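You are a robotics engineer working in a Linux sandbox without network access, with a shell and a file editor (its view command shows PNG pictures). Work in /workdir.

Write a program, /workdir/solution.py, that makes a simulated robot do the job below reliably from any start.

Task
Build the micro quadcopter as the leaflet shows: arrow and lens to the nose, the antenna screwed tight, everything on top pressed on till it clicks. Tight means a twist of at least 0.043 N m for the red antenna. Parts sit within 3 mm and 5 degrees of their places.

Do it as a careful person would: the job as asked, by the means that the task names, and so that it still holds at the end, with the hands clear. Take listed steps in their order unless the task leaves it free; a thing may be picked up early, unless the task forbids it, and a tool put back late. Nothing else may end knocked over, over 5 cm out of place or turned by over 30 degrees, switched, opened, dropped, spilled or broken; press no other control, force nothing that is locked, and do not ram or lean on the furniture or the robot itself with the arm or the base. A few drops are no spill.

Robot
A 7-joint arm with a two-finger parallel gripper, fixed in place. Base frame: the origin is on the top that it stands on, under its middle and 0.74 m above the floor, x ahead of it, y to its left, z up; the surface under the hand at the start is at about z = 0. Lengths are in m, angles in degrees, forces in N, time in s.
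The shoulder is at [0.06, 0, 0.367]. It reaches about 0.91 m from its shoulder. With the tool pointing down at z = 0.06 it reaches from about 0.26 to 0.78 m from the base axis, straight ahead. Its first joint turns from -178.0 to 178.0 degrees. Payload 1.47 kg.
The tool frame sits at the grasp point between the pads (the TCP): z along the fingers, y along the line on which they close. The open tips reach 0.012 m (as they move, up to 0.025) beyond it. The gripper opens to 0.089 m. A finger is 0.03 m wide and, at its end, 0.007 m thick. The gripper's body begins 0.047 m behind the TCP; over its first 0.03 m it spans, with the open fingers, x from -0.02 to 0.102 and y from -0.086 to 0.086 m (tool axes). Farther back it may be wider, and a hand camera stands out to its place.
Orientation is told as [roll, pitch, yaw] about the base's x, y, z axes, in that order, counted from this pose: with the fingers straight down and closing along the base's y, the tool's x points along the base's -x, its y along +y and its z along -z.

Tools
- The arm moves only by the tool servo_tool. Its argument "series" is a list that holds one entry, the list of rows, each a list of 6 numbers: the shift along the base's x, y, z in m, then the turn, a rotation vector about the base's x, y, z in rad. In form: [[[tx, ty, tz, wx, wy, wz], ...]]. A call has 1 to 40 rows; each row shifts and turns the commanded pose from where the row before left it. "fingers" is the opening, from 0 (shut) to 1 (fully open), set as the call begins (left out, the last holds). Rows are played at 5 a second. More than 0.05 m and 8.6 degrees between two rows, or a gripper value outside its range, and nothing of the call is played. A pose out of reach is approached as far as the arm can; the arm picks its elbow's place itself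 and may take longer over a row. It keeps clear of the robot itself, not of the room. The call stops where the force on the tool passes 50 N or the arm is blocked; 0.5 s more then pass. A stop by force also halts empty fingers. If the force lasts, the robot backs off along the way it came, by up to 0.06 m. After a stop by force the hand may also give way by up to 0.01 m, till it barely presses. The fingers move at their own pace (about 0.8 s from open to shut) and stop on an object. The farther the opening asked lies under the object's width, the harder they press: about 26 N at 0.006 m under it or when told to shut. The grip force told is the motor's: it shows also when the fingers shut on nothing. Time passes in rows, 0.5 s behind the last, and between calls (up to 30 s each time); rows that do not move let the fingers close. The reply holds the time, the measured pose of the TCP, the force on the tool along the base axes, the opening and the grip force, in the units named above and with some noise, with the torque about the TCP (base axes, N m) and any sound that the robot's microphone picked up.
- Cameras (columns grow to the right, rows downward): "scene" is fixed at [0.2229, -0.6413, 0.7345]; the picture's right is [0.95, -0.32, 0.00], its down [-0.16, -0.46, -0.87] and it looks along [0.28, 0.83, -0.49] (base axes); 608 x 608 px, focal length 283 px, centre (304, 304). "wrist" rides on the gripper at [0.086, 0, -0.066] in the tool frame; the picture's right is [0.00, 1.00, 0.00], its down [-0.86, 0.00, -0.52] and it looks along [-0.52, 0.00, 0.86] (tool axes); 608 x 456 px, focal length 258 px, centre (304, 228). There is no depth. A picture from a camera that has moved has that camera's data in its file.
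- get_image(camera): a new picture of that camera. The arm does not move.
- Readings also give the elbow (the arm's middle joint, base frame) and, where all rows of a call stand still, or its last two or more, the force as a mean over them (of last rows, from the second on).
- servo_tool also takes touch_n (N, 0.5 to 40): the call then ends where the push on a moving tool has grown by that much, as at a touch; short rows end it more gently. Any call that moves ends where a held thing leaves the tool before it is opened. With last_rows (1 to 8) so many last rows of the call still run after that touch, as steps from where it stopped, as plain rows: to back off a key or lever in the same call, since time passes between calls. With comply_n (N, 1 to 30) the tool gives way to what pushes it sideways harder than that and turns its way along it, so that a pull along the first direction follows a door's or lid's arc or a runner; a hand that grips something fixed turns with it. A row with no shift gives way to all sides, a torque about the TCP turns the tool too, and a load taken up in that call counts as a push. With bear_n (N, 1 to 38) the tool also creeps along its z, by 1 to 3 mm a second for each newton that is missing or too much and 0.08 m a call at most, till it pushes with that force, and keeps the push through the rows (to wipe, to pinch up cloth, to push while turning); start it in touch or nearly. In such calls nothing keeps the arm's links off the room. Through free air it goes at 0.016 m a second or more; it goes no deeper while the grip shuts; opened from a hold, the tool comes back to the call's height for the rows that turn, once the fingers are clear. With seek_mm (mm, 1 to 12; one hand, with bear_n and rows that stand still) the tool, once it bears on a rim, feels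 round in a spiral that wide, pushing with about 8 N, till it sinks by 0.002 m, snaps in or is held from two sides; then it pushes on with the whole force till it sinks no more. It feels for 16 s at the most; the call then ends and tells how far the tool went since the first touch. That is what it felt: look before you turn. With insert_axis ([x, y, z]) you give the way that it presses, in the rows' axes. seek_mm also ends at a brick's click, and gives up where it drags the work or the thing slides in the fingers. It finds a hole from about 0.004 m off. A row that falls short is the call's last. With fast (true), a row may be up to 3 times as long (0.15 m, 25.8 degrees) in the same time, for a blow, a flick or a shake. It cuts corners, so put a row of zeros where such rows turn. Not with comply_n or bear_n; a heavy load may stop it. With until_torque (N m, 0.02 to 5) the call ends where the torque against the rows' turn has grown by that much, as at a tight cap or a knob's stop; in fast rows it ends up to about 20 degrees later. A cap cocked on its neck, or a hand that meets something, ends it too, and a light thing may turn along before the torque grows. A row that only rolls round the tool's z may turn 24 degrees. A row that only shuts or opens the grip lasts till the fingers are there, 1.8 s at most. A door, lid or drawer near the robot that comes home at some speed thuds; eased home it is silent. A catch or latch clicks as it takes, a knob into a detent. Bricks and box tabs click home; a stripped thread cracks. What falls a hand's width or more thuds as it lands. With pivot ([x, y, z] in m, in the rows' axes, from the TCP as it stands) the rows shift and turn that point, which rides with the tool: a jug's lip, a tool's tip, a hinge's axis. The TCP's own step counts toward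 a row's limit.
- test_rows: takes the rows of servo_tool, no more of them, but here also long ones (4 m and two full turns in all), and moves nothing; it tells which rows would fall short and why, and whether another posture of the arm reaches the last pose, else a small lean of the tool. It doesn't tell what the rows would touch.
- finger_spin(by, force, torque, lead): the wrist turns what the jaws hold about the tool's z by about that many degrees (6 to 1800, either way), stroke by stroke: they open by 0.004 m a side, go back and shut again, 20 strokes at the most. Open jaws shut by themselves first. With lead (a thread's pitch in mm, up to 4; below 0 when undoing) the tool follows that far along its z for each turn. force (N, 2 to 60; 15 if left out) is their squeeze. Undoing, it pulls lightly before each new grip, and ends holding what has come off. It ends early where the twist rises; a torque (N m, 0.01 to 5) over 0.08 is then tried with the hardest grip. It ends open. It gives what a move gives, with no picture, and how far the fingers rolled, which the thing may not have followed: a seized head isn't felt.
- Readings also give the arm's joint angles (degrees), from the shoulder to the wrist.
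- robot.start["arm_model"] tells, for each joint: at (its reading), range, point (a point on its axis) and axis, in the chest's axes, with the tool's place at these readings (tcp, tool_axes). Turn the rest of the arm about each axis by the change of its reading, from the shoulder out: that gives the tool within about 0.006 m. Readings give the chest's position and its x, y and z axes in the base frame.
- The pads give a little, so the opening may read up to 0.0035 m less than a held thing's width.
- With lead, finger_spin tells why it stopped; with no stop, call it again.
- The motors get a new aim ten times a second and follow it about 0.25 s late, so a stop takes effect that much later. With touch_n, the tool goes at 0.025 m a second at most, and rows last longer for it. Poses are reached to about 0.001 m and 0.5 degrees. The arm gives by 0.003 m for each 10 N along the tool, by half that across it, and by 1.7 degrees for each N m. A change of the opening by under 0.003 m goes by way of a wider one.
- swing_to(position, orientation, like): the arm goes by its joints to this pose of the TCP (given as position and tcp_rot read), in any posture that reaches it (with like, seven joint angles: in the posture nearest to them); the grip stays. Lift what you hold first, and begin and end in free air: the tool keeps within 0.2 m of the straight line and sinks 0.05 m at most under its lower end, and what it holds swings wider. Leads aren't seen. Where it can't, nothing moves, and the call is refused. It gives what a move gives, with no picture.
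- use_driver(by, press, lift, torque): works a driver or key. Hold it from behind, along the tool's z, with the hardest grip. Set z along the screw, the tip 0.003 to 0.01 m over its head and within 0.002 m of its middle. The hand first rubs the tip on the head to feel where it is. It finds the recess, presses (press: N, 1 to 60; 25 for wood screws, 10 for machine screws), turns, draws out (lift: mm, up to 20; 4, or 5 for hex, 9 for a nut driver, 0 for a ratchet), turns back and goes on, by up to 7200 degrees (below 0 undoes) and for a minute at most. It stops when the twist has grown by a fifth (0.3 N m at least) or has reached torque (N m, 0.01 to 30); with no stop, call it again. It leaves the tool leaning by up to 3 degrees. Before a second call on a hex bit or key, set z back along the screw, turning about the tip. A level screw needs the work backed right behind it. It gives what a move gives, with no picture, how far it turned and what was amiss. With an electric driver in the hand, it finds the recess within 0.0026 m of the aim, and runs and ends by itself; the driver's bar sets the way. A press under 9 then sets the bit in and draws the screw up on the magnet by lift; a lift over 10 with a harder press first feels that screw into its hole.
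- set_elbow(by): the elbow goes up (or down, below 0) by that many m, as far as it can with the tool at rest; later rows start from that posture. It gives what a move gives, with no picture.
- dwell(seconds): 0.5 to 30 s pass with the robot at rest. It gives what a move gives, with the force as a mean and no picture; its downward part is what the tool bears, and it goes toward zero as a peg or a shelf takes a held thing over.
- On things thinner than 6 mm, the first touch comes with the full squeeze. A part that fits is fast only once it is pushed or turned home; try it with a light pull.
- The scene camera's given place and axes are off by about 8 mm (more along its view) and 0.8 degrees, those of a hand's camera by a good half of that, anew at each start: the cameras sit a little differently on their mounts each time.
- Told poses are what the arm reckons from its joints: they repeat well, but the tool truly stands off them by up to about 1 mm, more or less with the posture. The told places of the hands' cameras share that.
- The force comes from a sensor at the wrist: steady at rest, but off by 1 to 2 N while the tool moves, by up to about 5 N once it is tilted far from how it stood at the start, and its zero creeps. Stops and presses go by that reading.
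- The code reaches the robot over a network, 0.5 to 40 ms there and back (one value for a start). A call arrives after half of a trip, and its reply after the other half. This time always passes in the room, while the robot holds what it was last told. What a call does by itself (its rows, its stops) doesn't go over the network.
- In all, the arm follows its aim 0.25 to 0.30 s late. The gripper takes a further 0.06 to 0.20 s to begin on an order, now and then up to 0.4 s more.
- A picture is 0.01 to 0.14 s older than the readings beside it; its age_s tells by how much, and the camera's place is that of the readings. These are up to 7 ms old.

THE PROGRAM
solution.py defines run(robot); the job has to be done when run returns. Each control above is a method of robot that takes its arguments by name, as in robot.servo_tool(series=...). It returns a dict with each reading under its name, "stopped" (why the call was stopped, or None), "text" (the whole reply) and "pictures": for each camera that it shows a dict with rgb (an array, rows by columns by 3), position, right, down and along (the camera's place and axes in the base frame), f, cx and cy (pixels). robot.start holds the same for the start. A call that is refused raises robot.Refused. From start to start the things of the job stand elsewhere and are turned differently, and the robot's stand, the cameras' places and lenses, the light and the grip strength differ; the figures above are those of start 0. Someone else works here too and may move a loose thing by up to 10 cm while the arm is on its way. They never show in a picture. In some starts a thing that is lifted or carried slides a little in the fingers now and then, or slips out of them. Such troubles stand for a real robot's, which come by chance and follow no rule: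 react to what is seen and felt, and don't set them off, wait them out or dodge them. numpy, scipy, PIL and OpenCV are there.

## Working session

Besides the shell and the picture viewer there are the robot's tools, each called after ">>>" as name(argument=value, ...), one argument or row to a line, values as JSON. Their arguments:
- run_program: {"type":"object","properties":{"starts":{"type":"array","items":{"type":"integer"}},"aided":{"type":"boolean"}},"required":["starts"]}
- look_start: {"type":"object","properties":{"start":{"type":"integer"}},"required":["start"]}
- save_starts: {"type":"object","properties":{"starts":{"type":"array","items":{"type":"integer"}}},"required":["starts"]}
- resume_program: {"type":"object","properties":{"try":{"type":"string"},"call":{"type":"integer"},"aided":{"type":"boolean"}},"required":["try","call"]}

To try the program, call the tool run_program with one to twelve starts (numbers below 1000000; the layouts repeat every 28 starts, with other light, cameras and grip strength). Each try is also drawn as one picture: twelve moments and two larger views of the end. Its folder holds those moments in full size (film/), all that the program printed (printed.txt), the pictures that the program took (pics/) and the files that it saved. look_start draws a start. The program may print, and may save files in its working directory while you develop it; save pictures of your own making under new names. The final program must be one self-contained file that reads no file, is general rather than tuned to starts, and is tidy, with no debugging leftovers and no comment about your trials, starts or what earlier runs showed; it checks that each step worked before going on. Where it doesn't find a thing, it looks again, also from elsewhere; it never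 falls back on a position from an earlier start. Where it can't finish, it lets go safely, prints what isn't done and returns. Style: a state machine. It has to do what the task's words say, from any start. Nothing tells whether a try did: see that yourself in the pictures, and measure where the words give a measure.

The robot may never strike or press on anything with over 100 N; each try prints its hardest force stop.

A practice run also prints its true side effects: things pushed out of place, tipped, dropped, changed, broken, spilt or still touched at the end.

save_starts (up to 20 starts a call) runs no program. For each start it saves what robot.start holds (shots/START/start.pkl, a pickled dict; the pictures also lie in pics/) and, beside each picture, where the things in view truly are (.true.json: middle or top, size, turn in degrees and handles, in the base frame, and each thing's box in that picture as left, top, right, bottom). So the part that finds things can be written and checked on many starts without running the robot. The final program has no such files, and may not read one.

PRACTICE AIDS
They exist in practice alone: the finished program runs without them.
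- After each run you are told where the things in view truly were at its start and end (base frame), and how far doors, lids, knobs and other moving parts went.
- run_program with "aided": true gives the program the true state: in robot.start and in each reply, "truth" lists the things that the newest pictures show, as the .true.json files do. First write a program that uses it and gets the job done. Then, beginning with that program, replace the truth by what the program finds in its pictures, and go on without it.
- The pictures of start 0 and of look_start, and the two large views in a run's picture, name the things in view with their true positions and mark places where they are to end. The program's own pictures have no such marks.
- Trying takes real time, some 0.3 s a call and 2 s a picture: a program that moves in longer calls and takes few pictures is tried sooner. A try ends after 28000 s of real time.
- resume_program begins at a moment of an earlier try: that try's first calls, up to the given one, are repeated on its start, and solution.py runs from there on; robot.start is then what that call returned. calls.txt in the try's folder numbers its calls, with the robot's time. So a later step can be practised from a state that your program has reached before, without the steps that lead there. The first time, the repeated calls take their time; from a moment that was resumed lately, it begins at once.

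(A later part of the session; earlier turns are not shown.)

>>> run_program(
  starts=[158,159,160,161,162,163,164,166,167,168,169,170],
)

```text
start 158: the program ran to its end; ended at 861 s after 542 calls; force stops 0; side effects: none; picture: runs/061_start158/film.png
truly, at the start (base frame, m): green flight controller middle [0.465, 0.387, 0.025], turned 117.0 degrees; blue camera middle [0.589, 0.402, 0.028], turned 124.0 degrees; yellow cover middle [0.687, 0.407, 0.023], turned 91.0 degrees; slim purple battery middle [0.713, 0.273, 0.01], turned 38.0 degrees; red antenna middle [0.248, 0.246, 0.048], turned 43.0 degrees; white duct middle [0.236, 0.129, 0.024], turned -93.0 degrees; white duct middle [0.096, 0.399, 0.029], turned -53.0 degrees; white duct middle [0.344, 0.151, 0.029], turned -16.0 degrees; white duct middle [0.192, 0.319, 0.029], turned 112.0 degrees; orange propeller middle [0.549, 0.241, 0.025], turned 141.0 degrees; orange propeller middle [0.578, 0.327, 0.025], turned -138.0 degrees; green propeller middle [0.466, 0.106, 0.007], turned 87.0 degrees; green propeller middle [0.294, 0.284, 0.025], turned -93.0 degrees; carbon frame middle [0.375, 0.28, 0.042], turned 0.0 degrees; blue jig board middle [0.375, 0.28, 0.017], turned 0.0 degrees; quadcopter leaflet middle [0.447, 0.551, 0.133], turned 3.0 degrees
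truly, at the end (base frame, m): blue camera middle [0.375, 0.228, 0.047], turned -1.0 degrees; yellow cover middle [0.375, 0.28, 0.05], turned -180.0 degrees; slim purple battery middle [0.375, 0.28, 0.066], turned 0.0 degrees; red antenna middle [0.375, 0.327, 0.072], turned 31.0 degrees; white duct middle [0.325, 0.322, 0.048], turned -121.0 degrees; white duct middle [0.425, 0.238, 0.048], turned -113.0 degrees; white duct middle [0.425, 0.322, 0.048], turned -1.0 degrees; white duct middle [0.325, 0.238, 0.048], turned -120.0 degrees; orange propeller middle [0.425, 0.322, 0.058], turned -180.0 degrees; orange propeller middle [0.325, 0.238, 0.058], turned -180.0 degrees; green propeller middle [0.325, 0.322, 0.058], turned 0.0 degrees; green propeller middle [0.425, 0.238, 0.058], turned 0.0 degrees; carbon frame middle [0.375, 0.28, 0.042], turned 0.0 degrees; blue jig board middle [0.375, 0.28, 0.017], turned 0.0 degrees; quadcopter leaflet middle [0.447, 0.551, 0.133], turned 3.0 degrees
SEAT: the battery slipped out of the fingers
The quadcopter is built.

start 159: the program ran to its end; ended at 815 s after 508 calls; force stops 0; side effects: none; picture: runs/061_start159/film.png
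truly, at the start (base frame, m): green flight controller middle [0.474, 0.129, 0.016], turned 25.0 degrees; blue camera middle [0.683, 0.103, 0.01], turned 60.0 degrees; yellow cover middle [0.741, 0.38, 0.017], turned -152.0 degrees; slim purple battery middle [0.525, 0.196, 0.028], turned 16.0 degrees; red antenna middle [0.169, 0.331, 0.048], turned 75.0 degrees; white duct middle [0.185, 0.205, 0.029], turned 0.0 degrees; white duct middle [0.272, 0.172, 0.029], turned -90.0 degrees; white duct middle [0.296, 0.328, 0.029], turned 96.0 degrees; white duct middle [0.618, 0.373, 0.029], turned -1.0 degrees; orange propeller middle [0.249, 0.251, 0.025], turned 98.0 degrees; orange propeller middle [0.534, 0.126, 0.015], turned 80.0 degrees; green propeller middle [0.556, 0.378, 0.025], turned -76.0 degrees; green propeller middle [0.375, 0.171, 0.025], turned -143.0 degrees; quadcopter leaflet middle [0.404, 0.552, 0.133], turned -2.0 degrees; carbon frame middle [0.425, 0.28, 0.042], turned 0.0 degrees; blue jig board middle [0.425, 0.28, 0.017], turned 0.0 degrees
truly, at the end (base frame, m): blue camera middle [0.425, 0.228, 0.047], turned 0.0 degrees; yellow cover middle [0.425, 0.28, 0.05], turned -180.0 degrees; slim purple battery middle [0.425, 0.28, 0.066], turned 0.0 degrees; red antenna middle [0.425, 0.327, 0.072], turned -75.0 degrees; white duct middle [0.475, 0.238, 0.048], turned -1.0 degrees; white duct middle [0.475, 0.322, 0.048], turned -120.0 degrees; white duct middle [0.375, 0.322, 0.048], turned -1.0 degrees; white duct middle [0.375, 0.238, 0.048], turned 0.0 degrees; orange propeller middle [0.475, 0.322, 0.058], turned 0.0 degrees; orange propeller middle [0.375, 0.238, 0.058], turned -1.0 degrees; green propeller middle [0.375, 0.322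, 0.058], turned -180.0 degrees; green propeller middle [0.475, 0.238, 0.058], turned -180.0 degrees; carbon frame middle [0.425, 0.28, 0.042], turned 0.0 degrees; blue jig board middle [0.425, 0.28, 0.017], turned 0.0 degrees; quadcopter leaflet middle [0.404, 0.552, 0.133], turned -2.0 degrees
SEAT: the flight controller cannot go to its seat as it is held
SEAT: the antenna slipped out of the fingers
The quadcopter is built.

start 160: the program ran to its end; ended at 774 s after 473 calls; force stops 0; side effects: none; picture: runs/061_start160/film.png
truly, at the start (base frame, m): green flight controller middle [0.632, 0.131, 0.017], turned -128.0 degrees; blue camera middle [0.649, 0.354, 0.028], turned -108.0 degrees; yellow cover middle [0.509, 0.211, 0.031], turned -95.0 degrees; slim purple battery middle [0.495, 0.118, 0.01], turned 110.0 degrees; red antenna middle [0.166, 0.174, 0.048], turned 26.0 degrees; white duct middle [0.225, 0.111, 0.011], turned -8.0 degrees; white duct middle [0.342, 0.122, 0.022], turned -109.0 degrees; white duct middle [0.192, 0.308, 0.029], turned -131.0 degrees; white duct middle [0.491, 0.282, 0.029], turned -176.0 degrees; orange propeller middle [0.596, 0.23, 0.025], turned 94.0 degrees; orange propeller middle [0.41, 0.109, 0.007], turned 55.0 degrees; green propeller middle [0.672, 0.23, 0.006], turned -90.0 degrees; green propeller middle [0.726, 0.358, 0.007], turned 138.0 degrees; carbon frame middle [0.375, 0.28, 0.042], turned 0.0 degrees
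truly, at the end (base frame, m): blue camera middle [0.375, 0.229, 0.047], turned 0.0 degrees; yellow cover middle [0.375, 0.28, 0.05], turned 0.0 degrees; slim purple battery middle [0.375, 0.28, 0.066], turned 0.0 degrees; red antenna middle [0.375, 0.327, 0.072], turned -123.0 degrees; white duct middle [0.425, 0.238, 0.048], turned 1.0 degrees; white duct middle [0.425, 0.322, 0.048], turned -121.0 degrees; white duct middle [0.325, 0.322, 0.048], turned 120.0 degrees; white duct middle [0.325, 0.238, 0.048], turned 0.0 degrees; orange propeller middle [0.425, 0.322, 0.058], turned 0.0 degrees; orange propeller middle [0.325, 0.238, 0.058], turned 0.0 degrees; green propeller middle [0.425, 0.238, 0.058], turned 0.0 degrees; green propeller middle [0.325, 0.322, 0.058], turned 0.0 degrees; carbon frame middle [0.375, 0.28, 0.042], turned 0.0 degrees; blue jig board middle [0.375, 0.28, 0.017], turned 0.0 degrees; quadcopter leaflet middle [0.373, 0.56, 0.133], turned 2.0 degrees
The quadcopter is built.

start 161: the program ran to its end; ended at 856 s after 534 calls; force stops 0; side effects: none; picture: runs/061_start161/film.png
truly, at the start (base frame, m): green flight controller middle [0.585, 0.216, 0.025], turned 88.0 degrees; blue camera middle [0.828, 0.128, 0.01], turned 105.0 degrees; yellow cover middle [0.628, 0.105, 0.013], turned 166.0 degrees; slim purple battery middle [0.519, 0.377, 0.028], turned 70.0 degrees; red antenna middle [0.315, 0.387, 0.048], turned 129.0 degrees; white duct middle [0.521, 0.129, 0.024], turned 176.0 degrees; white duct middle [0.299, 0.102, 0.011], turned 171.0 degrees; white duct middle [0.175, 0.375, 0.025], turned 144.0 degrees; white duct middle [0.335, 0.305, 0.029], turned 0.0 degrees; orange propeller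 middle [0.786, 0.35, 0.007], turned 104.0 degrees; orange propeller middle [0.739, 0.415, 0.025], turned -105.0 degrees; green propeller middle [0.706, 0.226, 0.025], turned 58.0 degrees; green propeller middle [0.461, 0.173, 0.025], turned -81.0 degrees; quadcopter leaflet middle [0.458, 0.542, 0.133], turned 0.0 degrees; carbon frame middle [0.475, 0.28, 0.042], turned 0.0 degrees; blue jig board middle [0.475, 0.28, 0.017], turned 0.0 degrees
truly, at the end (base frame, m): blue camera middle [0.475, 0.228, 0.047], turned -1.0 degrees; yellow cover middle [0.475, 0.28, 0.05], turned 180.0 degrees; slim purple battery middle [0.475, 0.28, 0.066], turned 0.0 degrees; red antenna middle [0.475, 0.327, 0.072], turned 14.0 degrees; white duct middle [0.425, 0.322, 0.048], turned 120.0 degrees; white duct middle [0.525, 0.321, 0.048], turned 119.0 degrees; white duct middle [0.525, 0.237, 0.048], turned -120.0 degrees; white duct middle [0.425, 0.238, 0.048], turned -1.0 degrees; orange propeller middle [0.525, 0.321, 0.058], turned 179.0 degrees; orange propeller middle [0.425, 0.238, 0.058], turned -180.0 degrees; green propeller middle [0.425, 0.322, 0.058], turned 0.0 degrees; green propeller middle [0.525, 0.237, 0.058], turned -180.0 degrees; carbon frame middle [0.475, 0.28, 0.042], turned 0.0 degrees; blue jig board middle [0.475, 0.28, 0.017], turned 0.0 degrees; quadcopter leaflet middle [0.458, 0.542, 0.133], turned 0.0 degrees
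GRIP: the camera slipped out of the fingers
GRIP: the orange propeller is not in the fingers as it should be
The quadcopter is built.

start 162: the program ran to its end; ended at 730 s after 425 calls; force stops 0; side effects: none; picture: runs/061_start162/film.png
truly, at the start (base frame, m): green flight controller middle [0.397, 0.135, 0.025], turned -118.0 degrees; blue camera middle [0.681, 0.116, 0.028], turned -69.0 degrees; yellow cover middle [0.737, 0.057, 0.013], turned -15.0 degrees; slim purple battery middle [0.447, 0.34, 0.028], turned -47.0 degrees; red antenna middle [0.344, 0.109, 0.048], turned -88.0 degrees; white duct middle [0.282, 0.051, 0.011], turned -87.0 degrees; white duct middle [0.421, 0.056, 0.011], turned -110.0 degrees; white duct middle [0.196, 0.357, 0.029], turned 115.0 degrees; white duct middle [0.528, 0.118, 0.029], turned 95.0 degrees; orange propeller middle [0.642, 0.057, 0.007], turned -97.0 degrees; orange propeller middle [0.691, 0.242, 0.025], turned -50.0 degrees; green propeller middle [0.58, 0.056, 0.007], turned 2.0 degrees; green propeller middle [0.719, 0.337, 0.025], turned -87.0 degrees; quadcopter leaflet middle [0.464, 0.49, 0.133], turned 1.0 degrees; carbon frame middle [0.475, 0.23, 0.042], turned 0.0 degrees; blue jig board middle [0.475, 0.23, 0.017], turned 0.0 degrees
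truly, at the end (base frame, m): blue camera middle [0.475, 0.178, 0.047], turned 0.0 degrees; yellow cover middle [0.475, 0.23, 0.05], turned 0.0 degrees; slim purple battery middle [0.475, 0.23, 0.066], turned 0.0 degrees; red antenna middle [0.475, 0.277, 0.072], turned -72.0 degrees; white duct middle [0.525, 0.272, 0.048], turned -120.0 degrees; white duct middle [0.525, 0.188, 0.048], turned 0.0 degrees; white duct middle [0.425, 0.272, 0.048], turned 1.0 degrees; white duct middle [0.425, 0.188, 0.048], turned 121.0 degrees; orange propeller middle [0.425, 0.188, 0.058], turned -180.0 degrees; orange propeller middle [0.525, 0.272, 0.058], turned 1.0 degrees; green propeller middle [0.425, 0.272, 0.058], turned 1.0 degrees; green propeller middle [0.525, 0.188, 0.058], turned 1.0 degrees; carbon frame middle [0.475, 0.23, 0.042], turned 0.0 degrees; blue jig board middle [0.475, 0.23, 0.017], turned 0.0 degrees; quadcopter leaflet middle [0.464, 0.49, 0.133], turned 1.0 degrees
The quadcopter is built.

start 163: the program ran to its end; ended at 776 s after 494 calls; force stops 0; side effects: none; picture: runs/061_start163/film.png
truly, at the start (base frame, m): green flight controller middle [0.525, 0.147, 0.023], turned 6.0 degrees; blue camera middle [0.643, 0.182, 0.01], turned 44.0 degrees; yellow cover middle [0.385, 0.145, 0.028], turned -17.0 degrees; slim purple battery middle [0.262, 0.412, 0.028], turned -91.0 degrees; red antenna middle [0.37, 0.364, 0.048], turned -161.0 degrees; white duct middle [0.058, 0.397, 0.029], turned 110.0 degrees; white duct middle [0.173, 0.303, 0.029], turned -74.0 degrees; white duct middle [0.085, 0.305, 0.029], turned 0.0 degrees; white duct middle [0.14, 0.387, 0.029], turned 177.0 degrees; orange propeller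 middle [0.481, 0.398, 0.025], turned 17.0 degrees; orange propeller middle [0.481, 0.21, 0.025], turned 22.0 degrees; green propeller middle [0.419, 0.395, 0.025], turned -172.0 degrees; green propeller middle [0.609, 0.252, 0.025], turned 74.0 degrees; carbon frame middle [0.325, 0.28, 0.042], turned 0.0 degrees; blue jig board middle [0.325, 0.28, 0.017], turned 0.0 degrees
truly, at the end (base frame, m): blue camera middle [0.325, 0.228, 0.047], turned 0.0 degrees; yellow cover middle [0.325, 0.28, 0.05], turned 0.0 degrees; slim purple battery middle [0.325, 0.28, 0.066], turned 0.0 degrees; red antenna middle [0.325, 0.327, 0.072], turned -155.0 degrees; white duct middle [0.275, 0.322, 0.048], turned 0.0 degrees; white duct middle [0.375, 0.238, 0.048], turned -1.0 degrees; white duct middle [0.375, 0.322, 0.048], turned 120.0 degrees; white duct middle [0.275, 0.238, 0.048], turned 120.0 degrees; orange propeller middle [0.375, 0.322, 0.058], turned 0.0 degrees; orange propeller middle [0.275, 0.238, 0.058], turned 0.0 degrees; green propeller middle [0.275, 0.322, 0.058], turned -180.0 degrees; green propeller middle [0.375, 0.238, 0.058], turned 180.0 degrees; carbon frame middle [0.325, 0.28, 0.042], turned 0.0 degrees; blue jig board middle [0.325, 0.28, 0.017], turned 0.0 degrees; quadcopter leaflet middle [0.306, 0.566, 0.133], turned 0.0 degrees
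SEAT: the green propeller slipped out of the fingers
The quadcopter is built.

start 164: the program ran to its end; ended at 754 s after 461 calls; force stops 0; side effects: none; picture: runs/061_start164/film.png
truly, at the start (base frame, m): green flight controller middle [0.54, 0.177, 0.025], turned 50.0 degrees; blue camera middle [0.568, 0.283, 0.028], turned 38.0 degrees; yellow cover middle [0.618, 0.349, 0.031], turned -95.0 degrees; slim purple battery middle [0.703, 0.302, 0.01], turned -122.0 degrees; red antenna middle [0.194, 0.209, 0.048], turned 175.0 degrees; white duct middle [0.386, 0.112, 0.029], turned -39.0 degrees; white duct middle [0.254, 0.205, 0.029], turned 67.0 degrees; white duct middle [0.073, 0.313, 0.024], turned -34.0 degrees; white duct middle [0.421, 0.339, 0.029], turned 5.0 degrees; orange propeller middle [0.511, 0.342, 0.025], turned 66.0 degrees; orange propeller middle [0.73, 0.228, 0.007], turned -88.0 degrees; green propeller middle [0.253, 0.062, 0.007], turned -67.0 degrees; green propeller middle [0.406, 0.044, 0.007], turned 21.0 degrees; carbon frame middle [0.375, 0.23, 0.042], turned 0.0 degrees; blue jig board middle [0.375, 0.23, 0.017], turned 0.0 degrees; quadcopter leaflet middle [0.424, 0.483, 0.133], turned 1.0 degrees
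truly, at the end (base frame, m): blue camera middle [0.375, 0.178, 0.047], turned -1.0 degrees; yellow cover middle [0.376, 0.23, 0.05], turned 0.0 degrees; slim purple battery middle [0.376, 0.23, 0.066], turned 0.0 degrees; red antenna middle [0.376, 0.277, 0.072], turned 180.0 degrees; white duct middle [0.426, 0.272, 0.048], turned 120.0 degrees; white duct middle [0.326, 0.188, 0.048], turned 0.0 degrees; white duct middle [0.426, 0.188, 0.048], turned -120.0 degrees; white duct middle [0.326, 0.272, 0.048], turned -120.0 degrees; orange propeller middle [0.426, 0.272, 0.058], turned -180.0 degrees; orange propeller middle [0.326, 0.188, 0.058], turned 180.0 degrees; green propeller middle [0.426, 0.188, 0.058], turned 0.0 degrees; green propeller middle [0.326, 0.272, 0.058], turned 0.0 degrees; carbon frame middle [0.376, 0.23, 0.042], turned 0.0 degrees; blue jig board middle [0.375, 0.23, 0.017], turned 0.0 degrees; quadcopter leaflet middle [0.424, 0.483, 0.133], turned 1.0 degrees
GRIP: the fingers missed the cover
INSPECT: the cover is not where it was seen
The quadcopter is built.

start 166: the program ran to its end; ended at 752 s after 476 calls; force stops 0; side effects: none; picture: runs/061_start166/film.png
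truly, at the start (base frame, m): green flight controller middle [0.646, 0.106, 0.007], turned -63.0 degrees; blue camera middle [0.444, 0.389, 0.028], turned -37.0 degrees; yellow cover middle [0.524, 0.385, 0.031], turned 72.0 degrees; slim purple battery middle [0.672, 0.287, 0.028], turned -153.0 degrees; red antenna middle [0.246, 0.394, 0.048], turned -5.0 degrees; white duct middle [0.305, 0.238, 0.029], turned -91.0 degrees; white duct middle [0.261, 0.131, 0.025], turned 2.0 degrees; white duct middle [0.354, 0.129, 0.025], turned -88.0 degrees; white duct middle [0.173, 0.344, 0.029], turned -51.0 degrees; orange propeller middle [0.762, 0.329, 0.007], turned -169.0 degrees; orange propeller middle [0.488, 0.101, 0.007], turned 178.0 degrees; green propeller middle [0.592, 0.147, 0.025], turned 99.0 degrees; green propeller middle [0.533, 0.182, 0.025], turned -180.0 degrees; quadcopter leaflet middle [0.434, 0.558, 0.133], turned 3.0 degrees; carbon frame middle [0.425, 0.28, 0.042], turned 0.0 degrees; blue jig board middle [0.425, 0.28, 0.017], turned 0.0 degrees
truly, at the end (base frame, m): blue camera middle [0.425, 0.228, 0.047], turned 0.0 degrees; yellow cover middle [0.425, 0.28, 0.05], turned 180.0 degrees; slim purple battery middle [0.425, 0.28, 0.066], turned 0.0 degrees; red antenna middle [0.425, 0.327, 0.072], turned -2.0 degrees; white duct middle [0.375, 0.322, 0.048], turned -120.0 degrees; white duct middle [0.375, 0.238, 0.048], turned -2.0 degrees; white duct middle [0.475, 0.237, 0.048], turned -1.0 degrees; white duct middle [0.475, 0.321, 0.048], turned -121.0 degrees; orange propeller middle [0.475, 0.321, 0.058], turned 0.0 degrees; orange propeller middle [0.375, 0.238, 0.058], turned 180.0 degrees; green propeller middle [0.475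, 0.237, 0.058], turned -1.0 degrees; green propeller middle [0.375, 0.322, 0.058], turned 180.0 degrees; carbon frame middle [0.425, 0.28, 0.042], turned 0.0 degrees; blue jig board middle [0.425, 0.28, 0.017], turned 0.0 degrees; quadcopter leaflet middle [0.434, 0.558, 0.133], turned 3.0 degrees
GRIP: the battery slipped out of the fingers
The quadcopter is built.

start 167: the program ran to its end; ended at 832 s after 493 calls; force stops 0; side effects: none; picture: runs/061_start167/film.png
truly, at the start (base frame, m): green flight controller middle [0.361, 0.392, 0.025], turned 143.0 degrees; blue camera middle [0.709, 0.207, 0.01], turned 59.0 degrees; yellow cover middle [0.58, 0.137, 0.027], turned 14.0 degrees; slim purple battery middle [0.544, 0.234, 0.028], turned -22.0 degrees; red antenna middle [0.182, 0.202, 0.048], turned -61.0 degrees; white duct middle [0.23, 0.085, 0.011], turned 140.0 degrees; white duct middle [0.508, 0.11, 0.011], turned -85.0 degrees; white duct middle [0.075, 0.364, 0.025], turned -58.0 degrees; white duct middle [0.486, 0.347, 0.029], turned 109.0 degrees; orange propeller middle [0.229, 0.274, 0.025], turned 2.0 degrees; orange propeller middle [0.471, 0.107, 0.006], turned 74.0 degrees; green propeller middle [0.415, 0.188, 0.025], turned 133.0 degrees; green propeller middle [0.683, 0.264, 0.007], turned -63.0 degrees; carbon frame middle [0.375, 0.28, 0.042], turned 0.0 degrees; blue jig board middle [0.375, 0.28, 0.017], turned 0.0 degrees; quadcopter leaflet middle [0.367, 0.55, 0.133], turned -4.0 degrees
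truly, at the end (base frame, m): blue camera middle [0.375, 0.228, 0.047], turned -1.0 degrees; yellow cover middle [0.376, 0.28, 0.05], turned -180.0 degrees; slim purple battery middle [0.376, 0.28, 0.066], turned 0.0 degrees; red antenna middle [0.376, 0.327, 0.072], turned 158.0 degrees; white duct middle [0.426, 0.322, 0.048], turned 120.0 degrees; white duct middle [0.426, 0.238, 0.048], turned 1.0 degrees; white duct middle [0.326, 0.322, 0.048], turned 0.0 degrees; white duct middle [0.326, 0.238, 0.048], turned 120.0 degrees; orange propeller middle [0.326, 0.238, 0.058], turned 0.0 degrees; orange propeller middle [0.426, 0.322, 0.058], turned 0.0 degrees; green propeller middle [0.326, 0.322, 0.058], turned 180.0 degrees; green propeller middle [0.426, 0.238, 0.058], turned -179.0 degrees; carbon frame middle [0.376, 0.28, 0.042], turned 0.0 degrees; blue jig board middle [0.375, 0.28, 0.017], turned 0.0 degrees; quadcopter leaflet middle [0.367, 0.55, 0.133], turned -4.0 degrees
The quadcopter is built.

start 168: the program ran to its end; ended at 873 s after 524 calls; force stops 0; side effects: none; picture: runs/061_start168/film.png
truly, at the start (base frame, m): green flight controller middle [0.553, 0.336, 0.025], turned 11.0 degrees; blue camera middle [0.252, 0.206, 0.028], turned -8.0 degrees; yellow cover middle [0.614, 0.215, 0.031], turned -27.0 degrees; slim purple battery middle [0.611, 0.116, 0.01], turned 100.0 degrees; red antenna middle [0.21, 0.232, 0.048], turned -66.0 degrees; white duct middle [0.187, 0.154, 0.029], turned 162.0 degrees; white duct middle [0.115, 0.376, 0.029], turned -124.0 degrees; white duct middle [0.427, 0.156, 0.029], turned -147.0 degrees; white duct middle [0.478, 0.384, 0.029], turned 168.0 degrees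; orange propeller middle [0.272, 0.107, 0.007], turned -138.0 degrees; orange propeller middle [0.717, 0.339, 0.007], turned -179.0 degrees; green propeller middle [0.348, 0.107, 0.007], turned -30.0 degrees; green propeller middle [0.633, 0.389, 0.025], turned 159.0 degrees; quadcopter leaflet middle [0.403, 0.542, 0.133], turned -2.0 degrees; carbon frame middle [0.375, 0.28, 0.042], turned 0.0 degrees; blue jig board middle [0.375, 0.28, 0.017], turned 0.0 degrees
truly, at the end (base frame, m): blue camera middle [0.375, 0.229, 0.047], turned 0.0 degrees; yellow cover middle [0.375, 0.28, 0.05], turned 0.0 degrees; slim purple battery middle [0.375, 0.28, 0.066], turned -1.0 degrees; red antenna middle [0.375, 0.327, 0.072], turned 133.0 degrees; white duct middle [0.425, 0.238, 0.048], turned 120.0 degrees; white duct middle [0.325, 0.322, 0.048], turned 120.0 degrees; white duct middle [0.425, 0.322, 0.048], turned 0.0 degrees; white duct middle [0.325, 0.238, 0.048], turned -115.0 degrees; orange propeller middle [0.425, 0.322, 0.058], turned 180.0 degrees; orange propeller middle [0.325, 0.238, 0.058], turned 180.0 degrees; green propeller middle [0.325, 0.322, 0.058], turned 0.0 degrees; green propeller middle [0.425, 0.238, 0.058], turned 0.0 degrees; carbon frame middle [0.375, 0.28, 0.042], turned 0.0 degrees; blue jig board middle [0.375, 0.28, 0.017], turned 0.0 degrees; quadcopter leaflet middle [0.403, 0.542, 0.133], turned -2.0 degrees
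INSPECT: the duct is not where it was seen
SEAT: the green propeller slipped out of the fingers
The quadcopter is built.

start 169: the program ran to its end; ended at 746 s after 444 calls; force stops 0; side effects: none; picture: runs/061_start169/film.png
truly, at the start (base frame, m): green flight controller middle [0.632, 0.305, 0.025], turned 153.0 degrees; blue camera middle [0.378, 0.188, 0.028], turned 94.0 degrees; yellow cover middle [0.758, 0.302, 0.013], turned -72.0 degrees; slim purple battery middle [0.616, 0.229, 0.028], turned 62.0 degrees; red antenna middle [0.531, 0.313, 0.048], turned -50.0 degrees; white duct middle [0.241, 0.124, 0.023], turned 10.0 degrees; white duct middle [0.303, 0.225, 0.029], turned -29.0 degrees; white duct middle [0.148, 0.345, 0.029], turned -93.0 degrees; white duct middle [0.285, 0.305, 0.029], turned 0.0 degrees; orange propeller middle [0.539, 0.378, 0.025], turned 42.0 degrees; orange propeller middle [0.479, 0.379, 0.025], turned -23.0 degrees; green propeller middle [0.635, 0.123, 0.007], turned -144.0 degrees; green propeller middle [0.46, 0.133, 0.02], turned -91.0 degrees; quadcopter leaflet middle [0.437, 0.565, 0.133], turned 1.0 degrees; carbon frame middle [0.425, 0.28, 0.042], turned 0.0 degrees; blue jig board middle [0.425, 0.28, 0.017], turned 0.0 degrees
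truly, at the end (base frame, m): blue camera middle [0.425, 0.228, 0.047], turned 0.0 degrees; yellow cover middle [0.425, 0.28, 0.05], turned 0.0 degrees; slim purple battery middle [0.425, 0.28, 0.066], turned 0.0 degrees; red antenna middle [0.425, 0.327, 0.072], turned -35.0 degrees; white duct middle [0.475, 0.238, 0.048], turned 120.0 degrees; white duct middle [0.375, 0.321, 0.048], turned 120.0 degrees; white duct middle [0.475, 0.322, 0.048], turned -120.0 degrees; white duct middle [0.375, 0.237, 0.048], turned 120.0 degrees; orange propeller middle [0.375, 0.237, 0.058], turned 0.0 degrees; orange propeller middle [0.475, 0.322, 0.058], turned 0.0 degrees; green propeller middle [0.375, 0.321, 0.058], turned -180.0 degrees; green propeller middle [0.475, 0.238, 0.058], turned -180.0 degrees; carbon frame middle [0.425, 0.28, 0.042], turned 0.0 degrees; blue jig board middle [0.425, 0.28, 0.017], turned 0.0 degrees; quadcopter leaflet middle [0.437, 0.565, 0.133], turned 1.0 degrees
GRIP: the duct has been moved
INSPECT: the duct is not where it was seen
The quadcopter is built.

start 170: the program ran to its end; ended at 786 s after 473 calls; force stops 0; side effects: none; picture: runs/061_start170/film.png
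truly, at the start (base frame, m): green flight controller middle [0.568, 0.11, 0.007], turned 21.0 degrees; blue camera middle [0.476, 0.185, 0.028], turned -116.0 degrees; yellow cover middle [0.509, 0.287, 0.031], turned 123.0 degrees; slim purple battery middle [0.607, 0.264, 0.028], turned 149.0 degrees; red antenna middle [0.175, 0.16, 0.027], turned -86.0 degrees; white duct middle [0.202, 0.245, 0.029], turned -22.0 degrees; white duct middle [0.266, 0.102, 0.011], turned 90.0 degrees; white duct middle [0.085, 0.305, 0.029], turned 0.0 degrees; white duct middle [0.261, 0.381, 0.029], turned -86.0 degrees; orange propeller middle [0.659, 0.313, 0.007], turned -62.0 degrees; orange propeller middle [0.271, 0.182, 0.025], turned 15.0 degrees; green propeller middle [0.126, 0.229, 0.025], turned 132.0 degrees; green propeller middle [0.337, 0.115, 0.007], turned -119.0 degrees; carbon frame middle [0.325, 0.28, 0.042], turned 0.0 degrees; blue jig board middle [0.325, 0.28, 0.017], turned 0.0 degrees; quadcopter leaflet middle [0.316, 0.544, 0.133], turned 3.0 degrees
truly, at the end (base frame, m): blue camera middle [0.325, 0.228, 0.047], turned 0.0 degrees; yellow cover middle [0.325, 0.28, 0.05], turned 180.0 degrees; slim purple battery middle [0.325, 0.28, 0.066], turned 0.0 degrees; red antenna middle [0.326, 0.327, 0.072], turned 173.0 degrees; white duct middle [0.375, 0.238, 0.048], turned 119.0 degrees; white duct middle [0.376, 0.322, 0.048], turned 119.0 degrees; white duct middle [0.275, 0.238, 0.048], turned -120.0 degrees; white duct middle [0.276, 0.322, 0.048], turned -1.0 degrees; orange propeller middle [0.376, 0.322, 0.058], turned 0.0 degrees; orange propeller middle [0.275, 0.238, 0.058], turned 0.0 degrees; green propeller middle [0.375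, 0.238, 0.058], turned 0.0 degrees; green propeller middle [0.276, 0.322, 0.058], turned 180.0 degrees; carbon frame middle [0.325, 0.28, 0.042], turned 0.0 degrees; blue jig board middle [0.325, 0.28, 0.017], turned 0.0 degrees; quadcopter leaflet middle [0.316, 0.544, 0.133], turned 3.0 degrees
The quadcopter is built.
```

View /workdir/runs/061_start158/film.png

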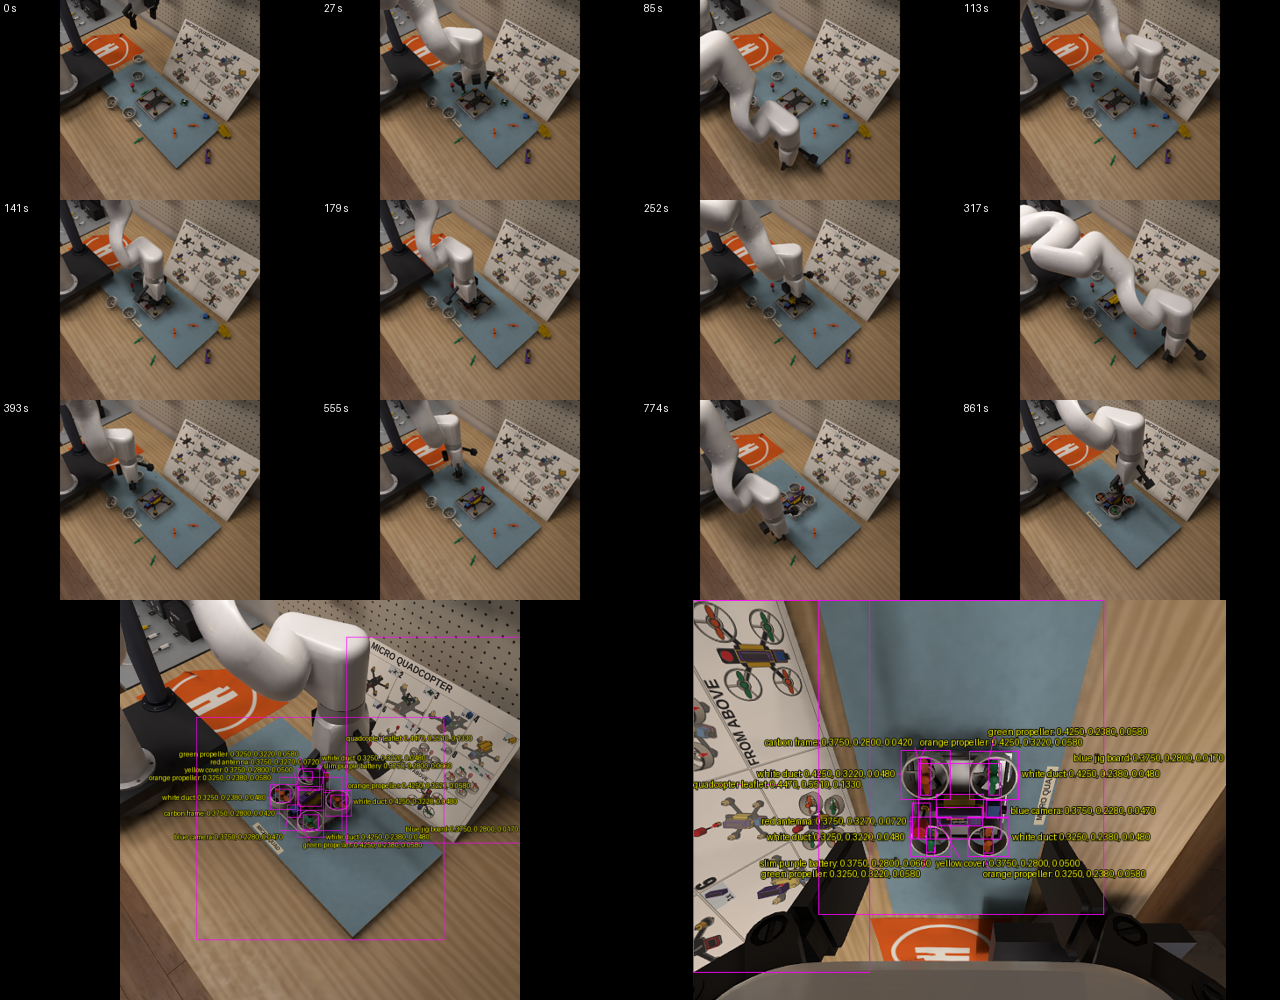

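```bash
cd /workdir && ls runs/061_start158 && ls runs/061_start158/film | head -30 && head -5 runs/061_start158/calls.txt && wc -l src/*.py && grep -n -i "duct" src/f_parts.py src/i_builder.py src/h_planner.py | head -80
```

```text
calls.txt
film
film.png
pics
printed.txt
solution.py
00_0s.png
01_27s.png
02_85s.png
03_113s.png
04_141s.png
05_179s.png
06_252s.png
07_317s.png
08_393s.png
09_555s.png
10_774s.png
11_861s.png
1 1.3 s servo_tool
2 4.3 s swing_to
3 4.3 s get_image
4 4.4 s get_image
5 5.3 s test_rows
   312 src/a_geometry.py
    74 src/b_models.py
   269 src/c_vision.py
   117 src/d_search.py
   156 src/e_arm.py
   162 src/f_parts.py
   355 src/g_room.py
   371 src/h_planner.py
   557 src/i_builder.py
  2373 total
src/f_parts.py:99:def duct_kind():
src/f_parts.py:100:    return Kind('duct', Shape(duct_shape()), 'shaded', [Pinch(level_axes(15), (0, 0, 16), 58, 8)], rests=[Z, -Z],
src/f_parts.py:123:    duct, orange, green = duct_kind(), propeller_kind('orange', 1), propeller_kind('green', -1)
src/f_parts.py:129:             *[(duct, (x, y, 11)) for x, y in MOTORS],
src/i_builder.py:380:        """Takes a seated duct off. It is rocked until its catch lets go, or it would lift the frame as well."""
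src/h_planner.py:76:    for rest, sense in product([r for r in kind.rests if angle_between(r, Z) <= most_tilt], (1, -1)):
src/h_planner.py:215:        for pinch, skew in product(item.kind.nips if nipping else item.kind.pinches, SKEWS if askew else [pose()]):
src/h_planner.py:243:        moving = [self.grips(item, moving_cost, failed, nipping, askew) for askew, nipping in product((0, 1), (0, 1))]
```

```bash
cd /workdir && cat src/f_parts.py src/b_models.py
```

```text
# ------------------------------------------------------------------------------------------- parts

MATCH = .4


class Pinch:
    """The ways to close the fingers along an axis on one point of a part (mm), the tips up to depth past it.

    On their way in, the fingers keep the gap spare from the part. Where that is below 0, they may graze it.
    """

    def __init__(self, axes, point, width, depth, cost=0., spare=1.):
        self.width, self.spare = width * MM, spare * MM
        side, sink = grid([0, -6, 6, -10, 10, -12.5, 12.5], np.unique([2, depth / 2 + 1, depth])).T
        pads = shift(np.c_[side * MM, 0 * side, sink * MM - fingertip(self.width)])
        aims = [shift(np.multiply(point, MM)) @ align(Y, axis) @ turn(Y, np.arange(0, 360, 10)) for axis in axes]
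        self.tools = (np.concatenate(aims)[:, None] @ pads).reshape(-1, 4, 4)
        self.costs = np.resize(cost + .8 * (side / 12) ** 2 + .2 * (depth - sink), len(self.tools))


def level_axes(step):
    return turn(Z, np.arange(0, 360, step))[:, :3, 0]


class Joint(Enum):
    """How a part is held on the build."""
    PINS = auto()
    CATCH = auto()
    THREAD = auto()


@dataclass(eq=False)
class Kind:
    name: str
    shape: Shape
    colour: str       # the colour to look for
    pinches: list
    rests: list       # its own directions that may point up while it lies flat
    spins: range      # turns about its own z to try in a search
    symmetry: int     # how many turns about its own z leave it the same
    lead: float       # how far above its seat it first meets the build
    balance: float    # the height of its centre of mass
    joint: Joint = Joint.CATCH
    push: float = 22  # the most that it is pushed with while held (N); with 0 it is let go, then pressed on
    rim: float = 0    # the radius of its rim, if it is a ring
    berth: float = 0  # an extra gap that the fingers keep from the build as they let it go
    nips: tuple = ()  # pinches that are only good for drawing it out of a corner

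    @property
    def alike(self):
        return turn(Z, np.arange(self.symmetry) * 360 / self.symmetry)

    def in_doubt(self, fits):
        """Whether the best of the fits is weak, or has a close rival in another attitude."""
        (best, top), rivals = fits[0], fits[1:]
        return top < MATCH + .1 or any(score > top - .06 and apart(best @ self.alike, rival)[1].min() > 25
                                       for rival, score in rivals)


def controller_kind():
    pinches = [Pinch(level_axes(90), (0, 0, 4), 32.6, 2.5),
               *[Pinch([X, -X], (0, y, 4), 32.6, 2.5, cost=1) for y in (-9, 9)],
               *[Pinch([Y, -Y], (x, 0, 4), 32.6, 2.5, cost=1) for x in (-9, 9)]]
    return Kind('flight controller', Shape(controller_shape()), 'circuit', pinches, rests=[Z, -Z],
                spins=range(0, 90, 30), symmetry=1, lead=.0096, balance=.0062, joint=Joint.PINS, push=10)


def camera_kind():
    pinches = [Pinch([X, -X], (0, 0, 12), 18.6, 5),
               Pinch([Y, -Y], (0, -5, 12.3), 26.5, 5, cost=1),
               Pinch([Z, -Z], (0, 0, 9.6), 19.2, 5, cost=1)]
    return Kind('camera', Shape(camera_shape()), 'blue', pinches, rests=[Z, -Z, X, -X, -Y],
                spins=range(0, 90, 30), symmetry=1, lead=.005, balance=.0098)


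def cover_kind():
    pinches = [Pinch([X, -X], (0, 0, 15), 38.4, 8),
               Pinch([Y, -Y], (0, 0, 20.5), 62.8, 6, cost=1),
               *[Pinch([X, -X], (0, y, 16), 38.4, 2, cost=1.5) for y in (-14, 14)]]
    return Kind('cover', Shape(cover_shape()), 'yellow', pinches, rests=[Z, -Z, X, -X],
                spins=range(0, 180, 30), symmetry=2, lead=.013, balance=.015)


def battery_kind():
    pinches = [Pinch([X, -X], (0, 0, 13), 16.6, 5),
               Pinch([Y, -Y], (0, 0, 11), 57.2, 5, cost=.7),
               Pinch([Z, -Z], (0, 0, 9.6), 19.2, 5, cost=1)]
    return Kind('battery', Shape(battery_shape()), 'purple', pinches, rests=[Z, -Z, X, -X],
                spins=range(0, 180, 30), symmetry=1, lead=.006, balance=.0096, push=0)


def antenna_kind():
    return Kind('antenna', Shape(antenna_shape()), 'red', [Pinch(level_axes(15), (0, 0, 50), 17.4, 7)], rests=[Z],
                spins=range(1), symmetry=24, lead=.007, balance=.04, joint=Joint.THREAD)


def duct_kind():
    return Kind('duct', Shape(duct_shape()), 'shaded', [Pinch(level_axes(15), (0, 0, 16), 58, 8)], rests=[Z, -Z],
                spins=range(0, 120, 30), symmetry=3, lead=.021, balance=.0095, rim=.028, berth=.0025)


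def propeller_kind(colour, sense):
    pinches = [Pinch([Y, -Y], (0, 0, 7.5), 11.4, 4),
               Pinch([Y, -Y], (0, 0, 3.5), 11.4, 2, cost=1),
               Pinch(level_axes(60)[[1, 2, 4, 5]], (0, 0, 8.8), 11.4, 2, cost=2.5, spare=.5),
               Pinch([X, -X], (0, 0, 3.6), 49.2, 4, cost=3),
               Pinch([Z, -Z], (0, 0, 6.2), 12.5, 3, cost=3),
               Pinch(level_axes(30)[[0, 1, 5, 6, 7, 11]], (0, 0, 8.8), 11.4, 4, cost=5.5, spare=-.8)]
    nips = [Pinch(level_axes(30), (0, 0, 10), 11.4, 3, cost=1)]
    for along, across, through in np.swapaxes(turn(Z, [0, 180]) @ turn(X, sense * BLADE_PITCH), 1, 2)[:, :3, :3]:
        nips += [Pinch([through, -through], 18 * along + 3.6 * Z, 1, 6),
                 Pinch([across, -across], 19 * along + 3.6 * Z, 9.2, 5, cost=1),
                 Pinch([through, -through], 22 * along + 3.6 * Z, 1, 2, cost=2)]
    return Kind(f'{colour} propeller', Shape(propeller_shape(colour, sense)), colour, pinches, rests=[Z, -Z, Y, -Y],
                spins=range(0, 180, 30), symmetry=2, lead=.007, balance=.0055, nips=tuple(nips))


@lru_cache
def leaflet_steps():
    """The leaflet's steps in order: what goes on, and its seat on the frame (mm)."""
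    duct, orange, green = duct_kind(), propeller_kind('orange', 1), propeller_kind('green', -1)
    steps = [(controller_kind(), (0, 0, 11)),
             (camera_kind(), (0, -46.5, 11)),
             (cover_kind(), (0, 0, 11)),
             (battery_kind(), (0, 0, 30.5)),
             (antenna_kind(), (0, 47, 16)),
             *[(duct, (x, y, 11)) for x, y in MOTORS],
             *[(orange if x * y > 0 else green, (x, y, 25.3)) for x, y in MOTORS]]
    return [Step(kind, shift(np.multiply(seat, MM))) for kind, seat in steps]


@dataclass(eq=False)
class Step:
    kind: Kind
    seat: np.ndarray

    @property
    def seats(self):
        return self.seat @ self.kind.alike


@dataclass(eq=False)
class Item:
    """A part where it was last seen, with how well it matched and whether that was from near by."""
    kind: Kind
    pose: np.ndarray
    score: float = 1
    near: bool = True
    trouble: float = 0

    @property
    def centre(self):
        return origin(self.pose @ shift(self.kind.shape.middle))

    @property
    def cloud(self):
        return transform(self.pose, self.kind.shape.cloud)

    def encircles(self, other):
        return not other.kind.rim and norm(other.centre - self.centre) < self.kind.rim


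# ------------------------------------------------------------------------------------------ models
# A part's origin is the middle of its underside. The frame's nose is at -y, its tail at +y.

MOTORS = grid([-50, 50], [-42, 42])
BLADE_PITCH = 23


def jig_shape():
    """The rim of the frame's nest, and the pin on the board."""
    rim = mirrored(box(63.5, 68, -65, 65, 0, 8)) + mirrored(box(-68, 68, 60.5, 65, 0, 8), Y)
    return painted('black', *rim, cylinder(4, -8, 0, (-123, 112)))


def frame_shape():
    under, deck = 8.6, 11.1
    solids = painted('black', plate(17.9, 30.4, 5, under, deck), plate(11.9, 58, 4, under, deck))
    for motor in MOTORS:
        root = np.sign(motor) * (8, 12.2)
        side = unit(motor - root)[::-1] * (3.7, -3.7)
        arm = prism([root + side, root - side, motor - side, motor + side], under, deck)
        pad, leg = cylinder(10.3, under, deck, motor), cylinder(6.7, 0, 17.4, motor)
        bell, shaft = cylinder(6.7, 17.4, 25.3, motor), cylinder(1.2, 25.3, 32.2, motor, 6)
        pin = cylinder(.8, deck, 20.6, np.sign(motor) * 12.75, 6)
        solids += painted('black', arm, pad, leg) + painted('yellow', bell) + painted('white', shaft, pin)
    cradle = mirrored(box(9.9, 11.1, -10.2, 10.2, deck, 15.8)) + mirrored(box(-11.1, 11.1, 9, 10.2, deck, 15.8), Y)
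    posts = mirrored(cylinder(2, deck, 24, (0, 24.5), 8), Y)
    stud = cylinder(3, 17.5, 22.1, (0, 47), 12), cylinder(3.9, deck, 17.5, (0, 47), 12)
    return (solids + painted('red', *[wall - 46.4 * Y for wall in cradle]) + painted('white', *posts)
            + painted('yellow', *stud))


def controller_shape():
    grommets = [cylinder(3, 0, 7.3, at, 12) for at in grid([-12.8, 12.8], [-12.8, 12.8])]
    chip, plugs = box(-7.9, 7.9, -7.9, 7.9, 5, 13.6), mirrored(box(11.6, 15.8, -3.8, 3.8, 5, 7.9))
    arrow = prism([(-6.5, 5.3), (6.5, 5.3), (0, -7.5)], 13.6, 13.8)
    return (painted('circuit', plate(16.3, 16.3, 3, 3, 5)) + painted('blue', *grommets) + painted('black', chip)
            + painted('white', arrow, *plugs))


def camera_shape():
    lens = cylinder(5.4, -18.2, -8.3, (0, 12.3))[:, [0, 2, 1]]
    return painted('blue', bevelled(9.3, 8.3, 19.2, .7)) + painted('black', lens)


def cover_shape():
    roof = box(-19.2, 19.2, -20.5, 20.5, 17.8, 19.5), box(-10.9, 10.9, -31.4, 31.4, 17.8, 19.5)
    skirts, rails = mirrored(box(17.8, 19.2, -19.8, 19.8, 4.1, 17.8)), mirrored(box(9.2, 10.9, -20, 20, 19.5, 25.2))
    legs = mirrored(cylinder(4.4, 0, 17.8, (0, 24.6), 12), Y)
    stops = mirrored(box(-5.7, 5.7, 29.8, 31.4, 19.5, 23.2), Y)
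    return painted('yellow', *roof, *skirts, *rails, *legs, *stops)


def battery_shape():
    return painted('purple', bevelled(8.3, 28.6, 19.2, 1.3)) + painted('label', box(-5.4, 5.4, -13, 22.8, 19.2, 19.3))


def antenna_shape():
    head, stem = lathe([(7.8, 41.1), (8.7, 42), (8.7, 58.3), (7.8, 59.2)]), cylinder(1.6, 11, 41.1, sides=8)
    nut = cylinder(5, 0, 8.5, sides=12), cylinder(3.6, 8.5, 11, sides=12)
    return painted('red', head) + painted('black', stem) + painted('yellow', *nut)


def duct_shape():
    wall, collar = tube(26.8, 29, 0, 21.8, 24), tube(7.8, 10.6, 0, 5.8, 12)
    spokes = transform(turn(Z, [0, 120, 240]), box(-1.3, 1.3, 10.1, 27.3, 0, 2.4))
    return painted('shaded', *wall, *collar, *spokes)


def propeller_shape(colour, sense):
    hub, bore = lathe([(5.7, 0), (5.7, 11.2), (3.9, 12.5)]), cylinder(1.8, -.1, 0, sides=8)
    blade = transform(turn(X, sense * BLADE_PITCH), prism(circle(1, 16) * (9.6, 4.8), -.3, .3)) + (15, 0, 3.6)
    return painted(colour, hub, blade, blade * (-1, -1, 1)) + painted('black', bore)
```

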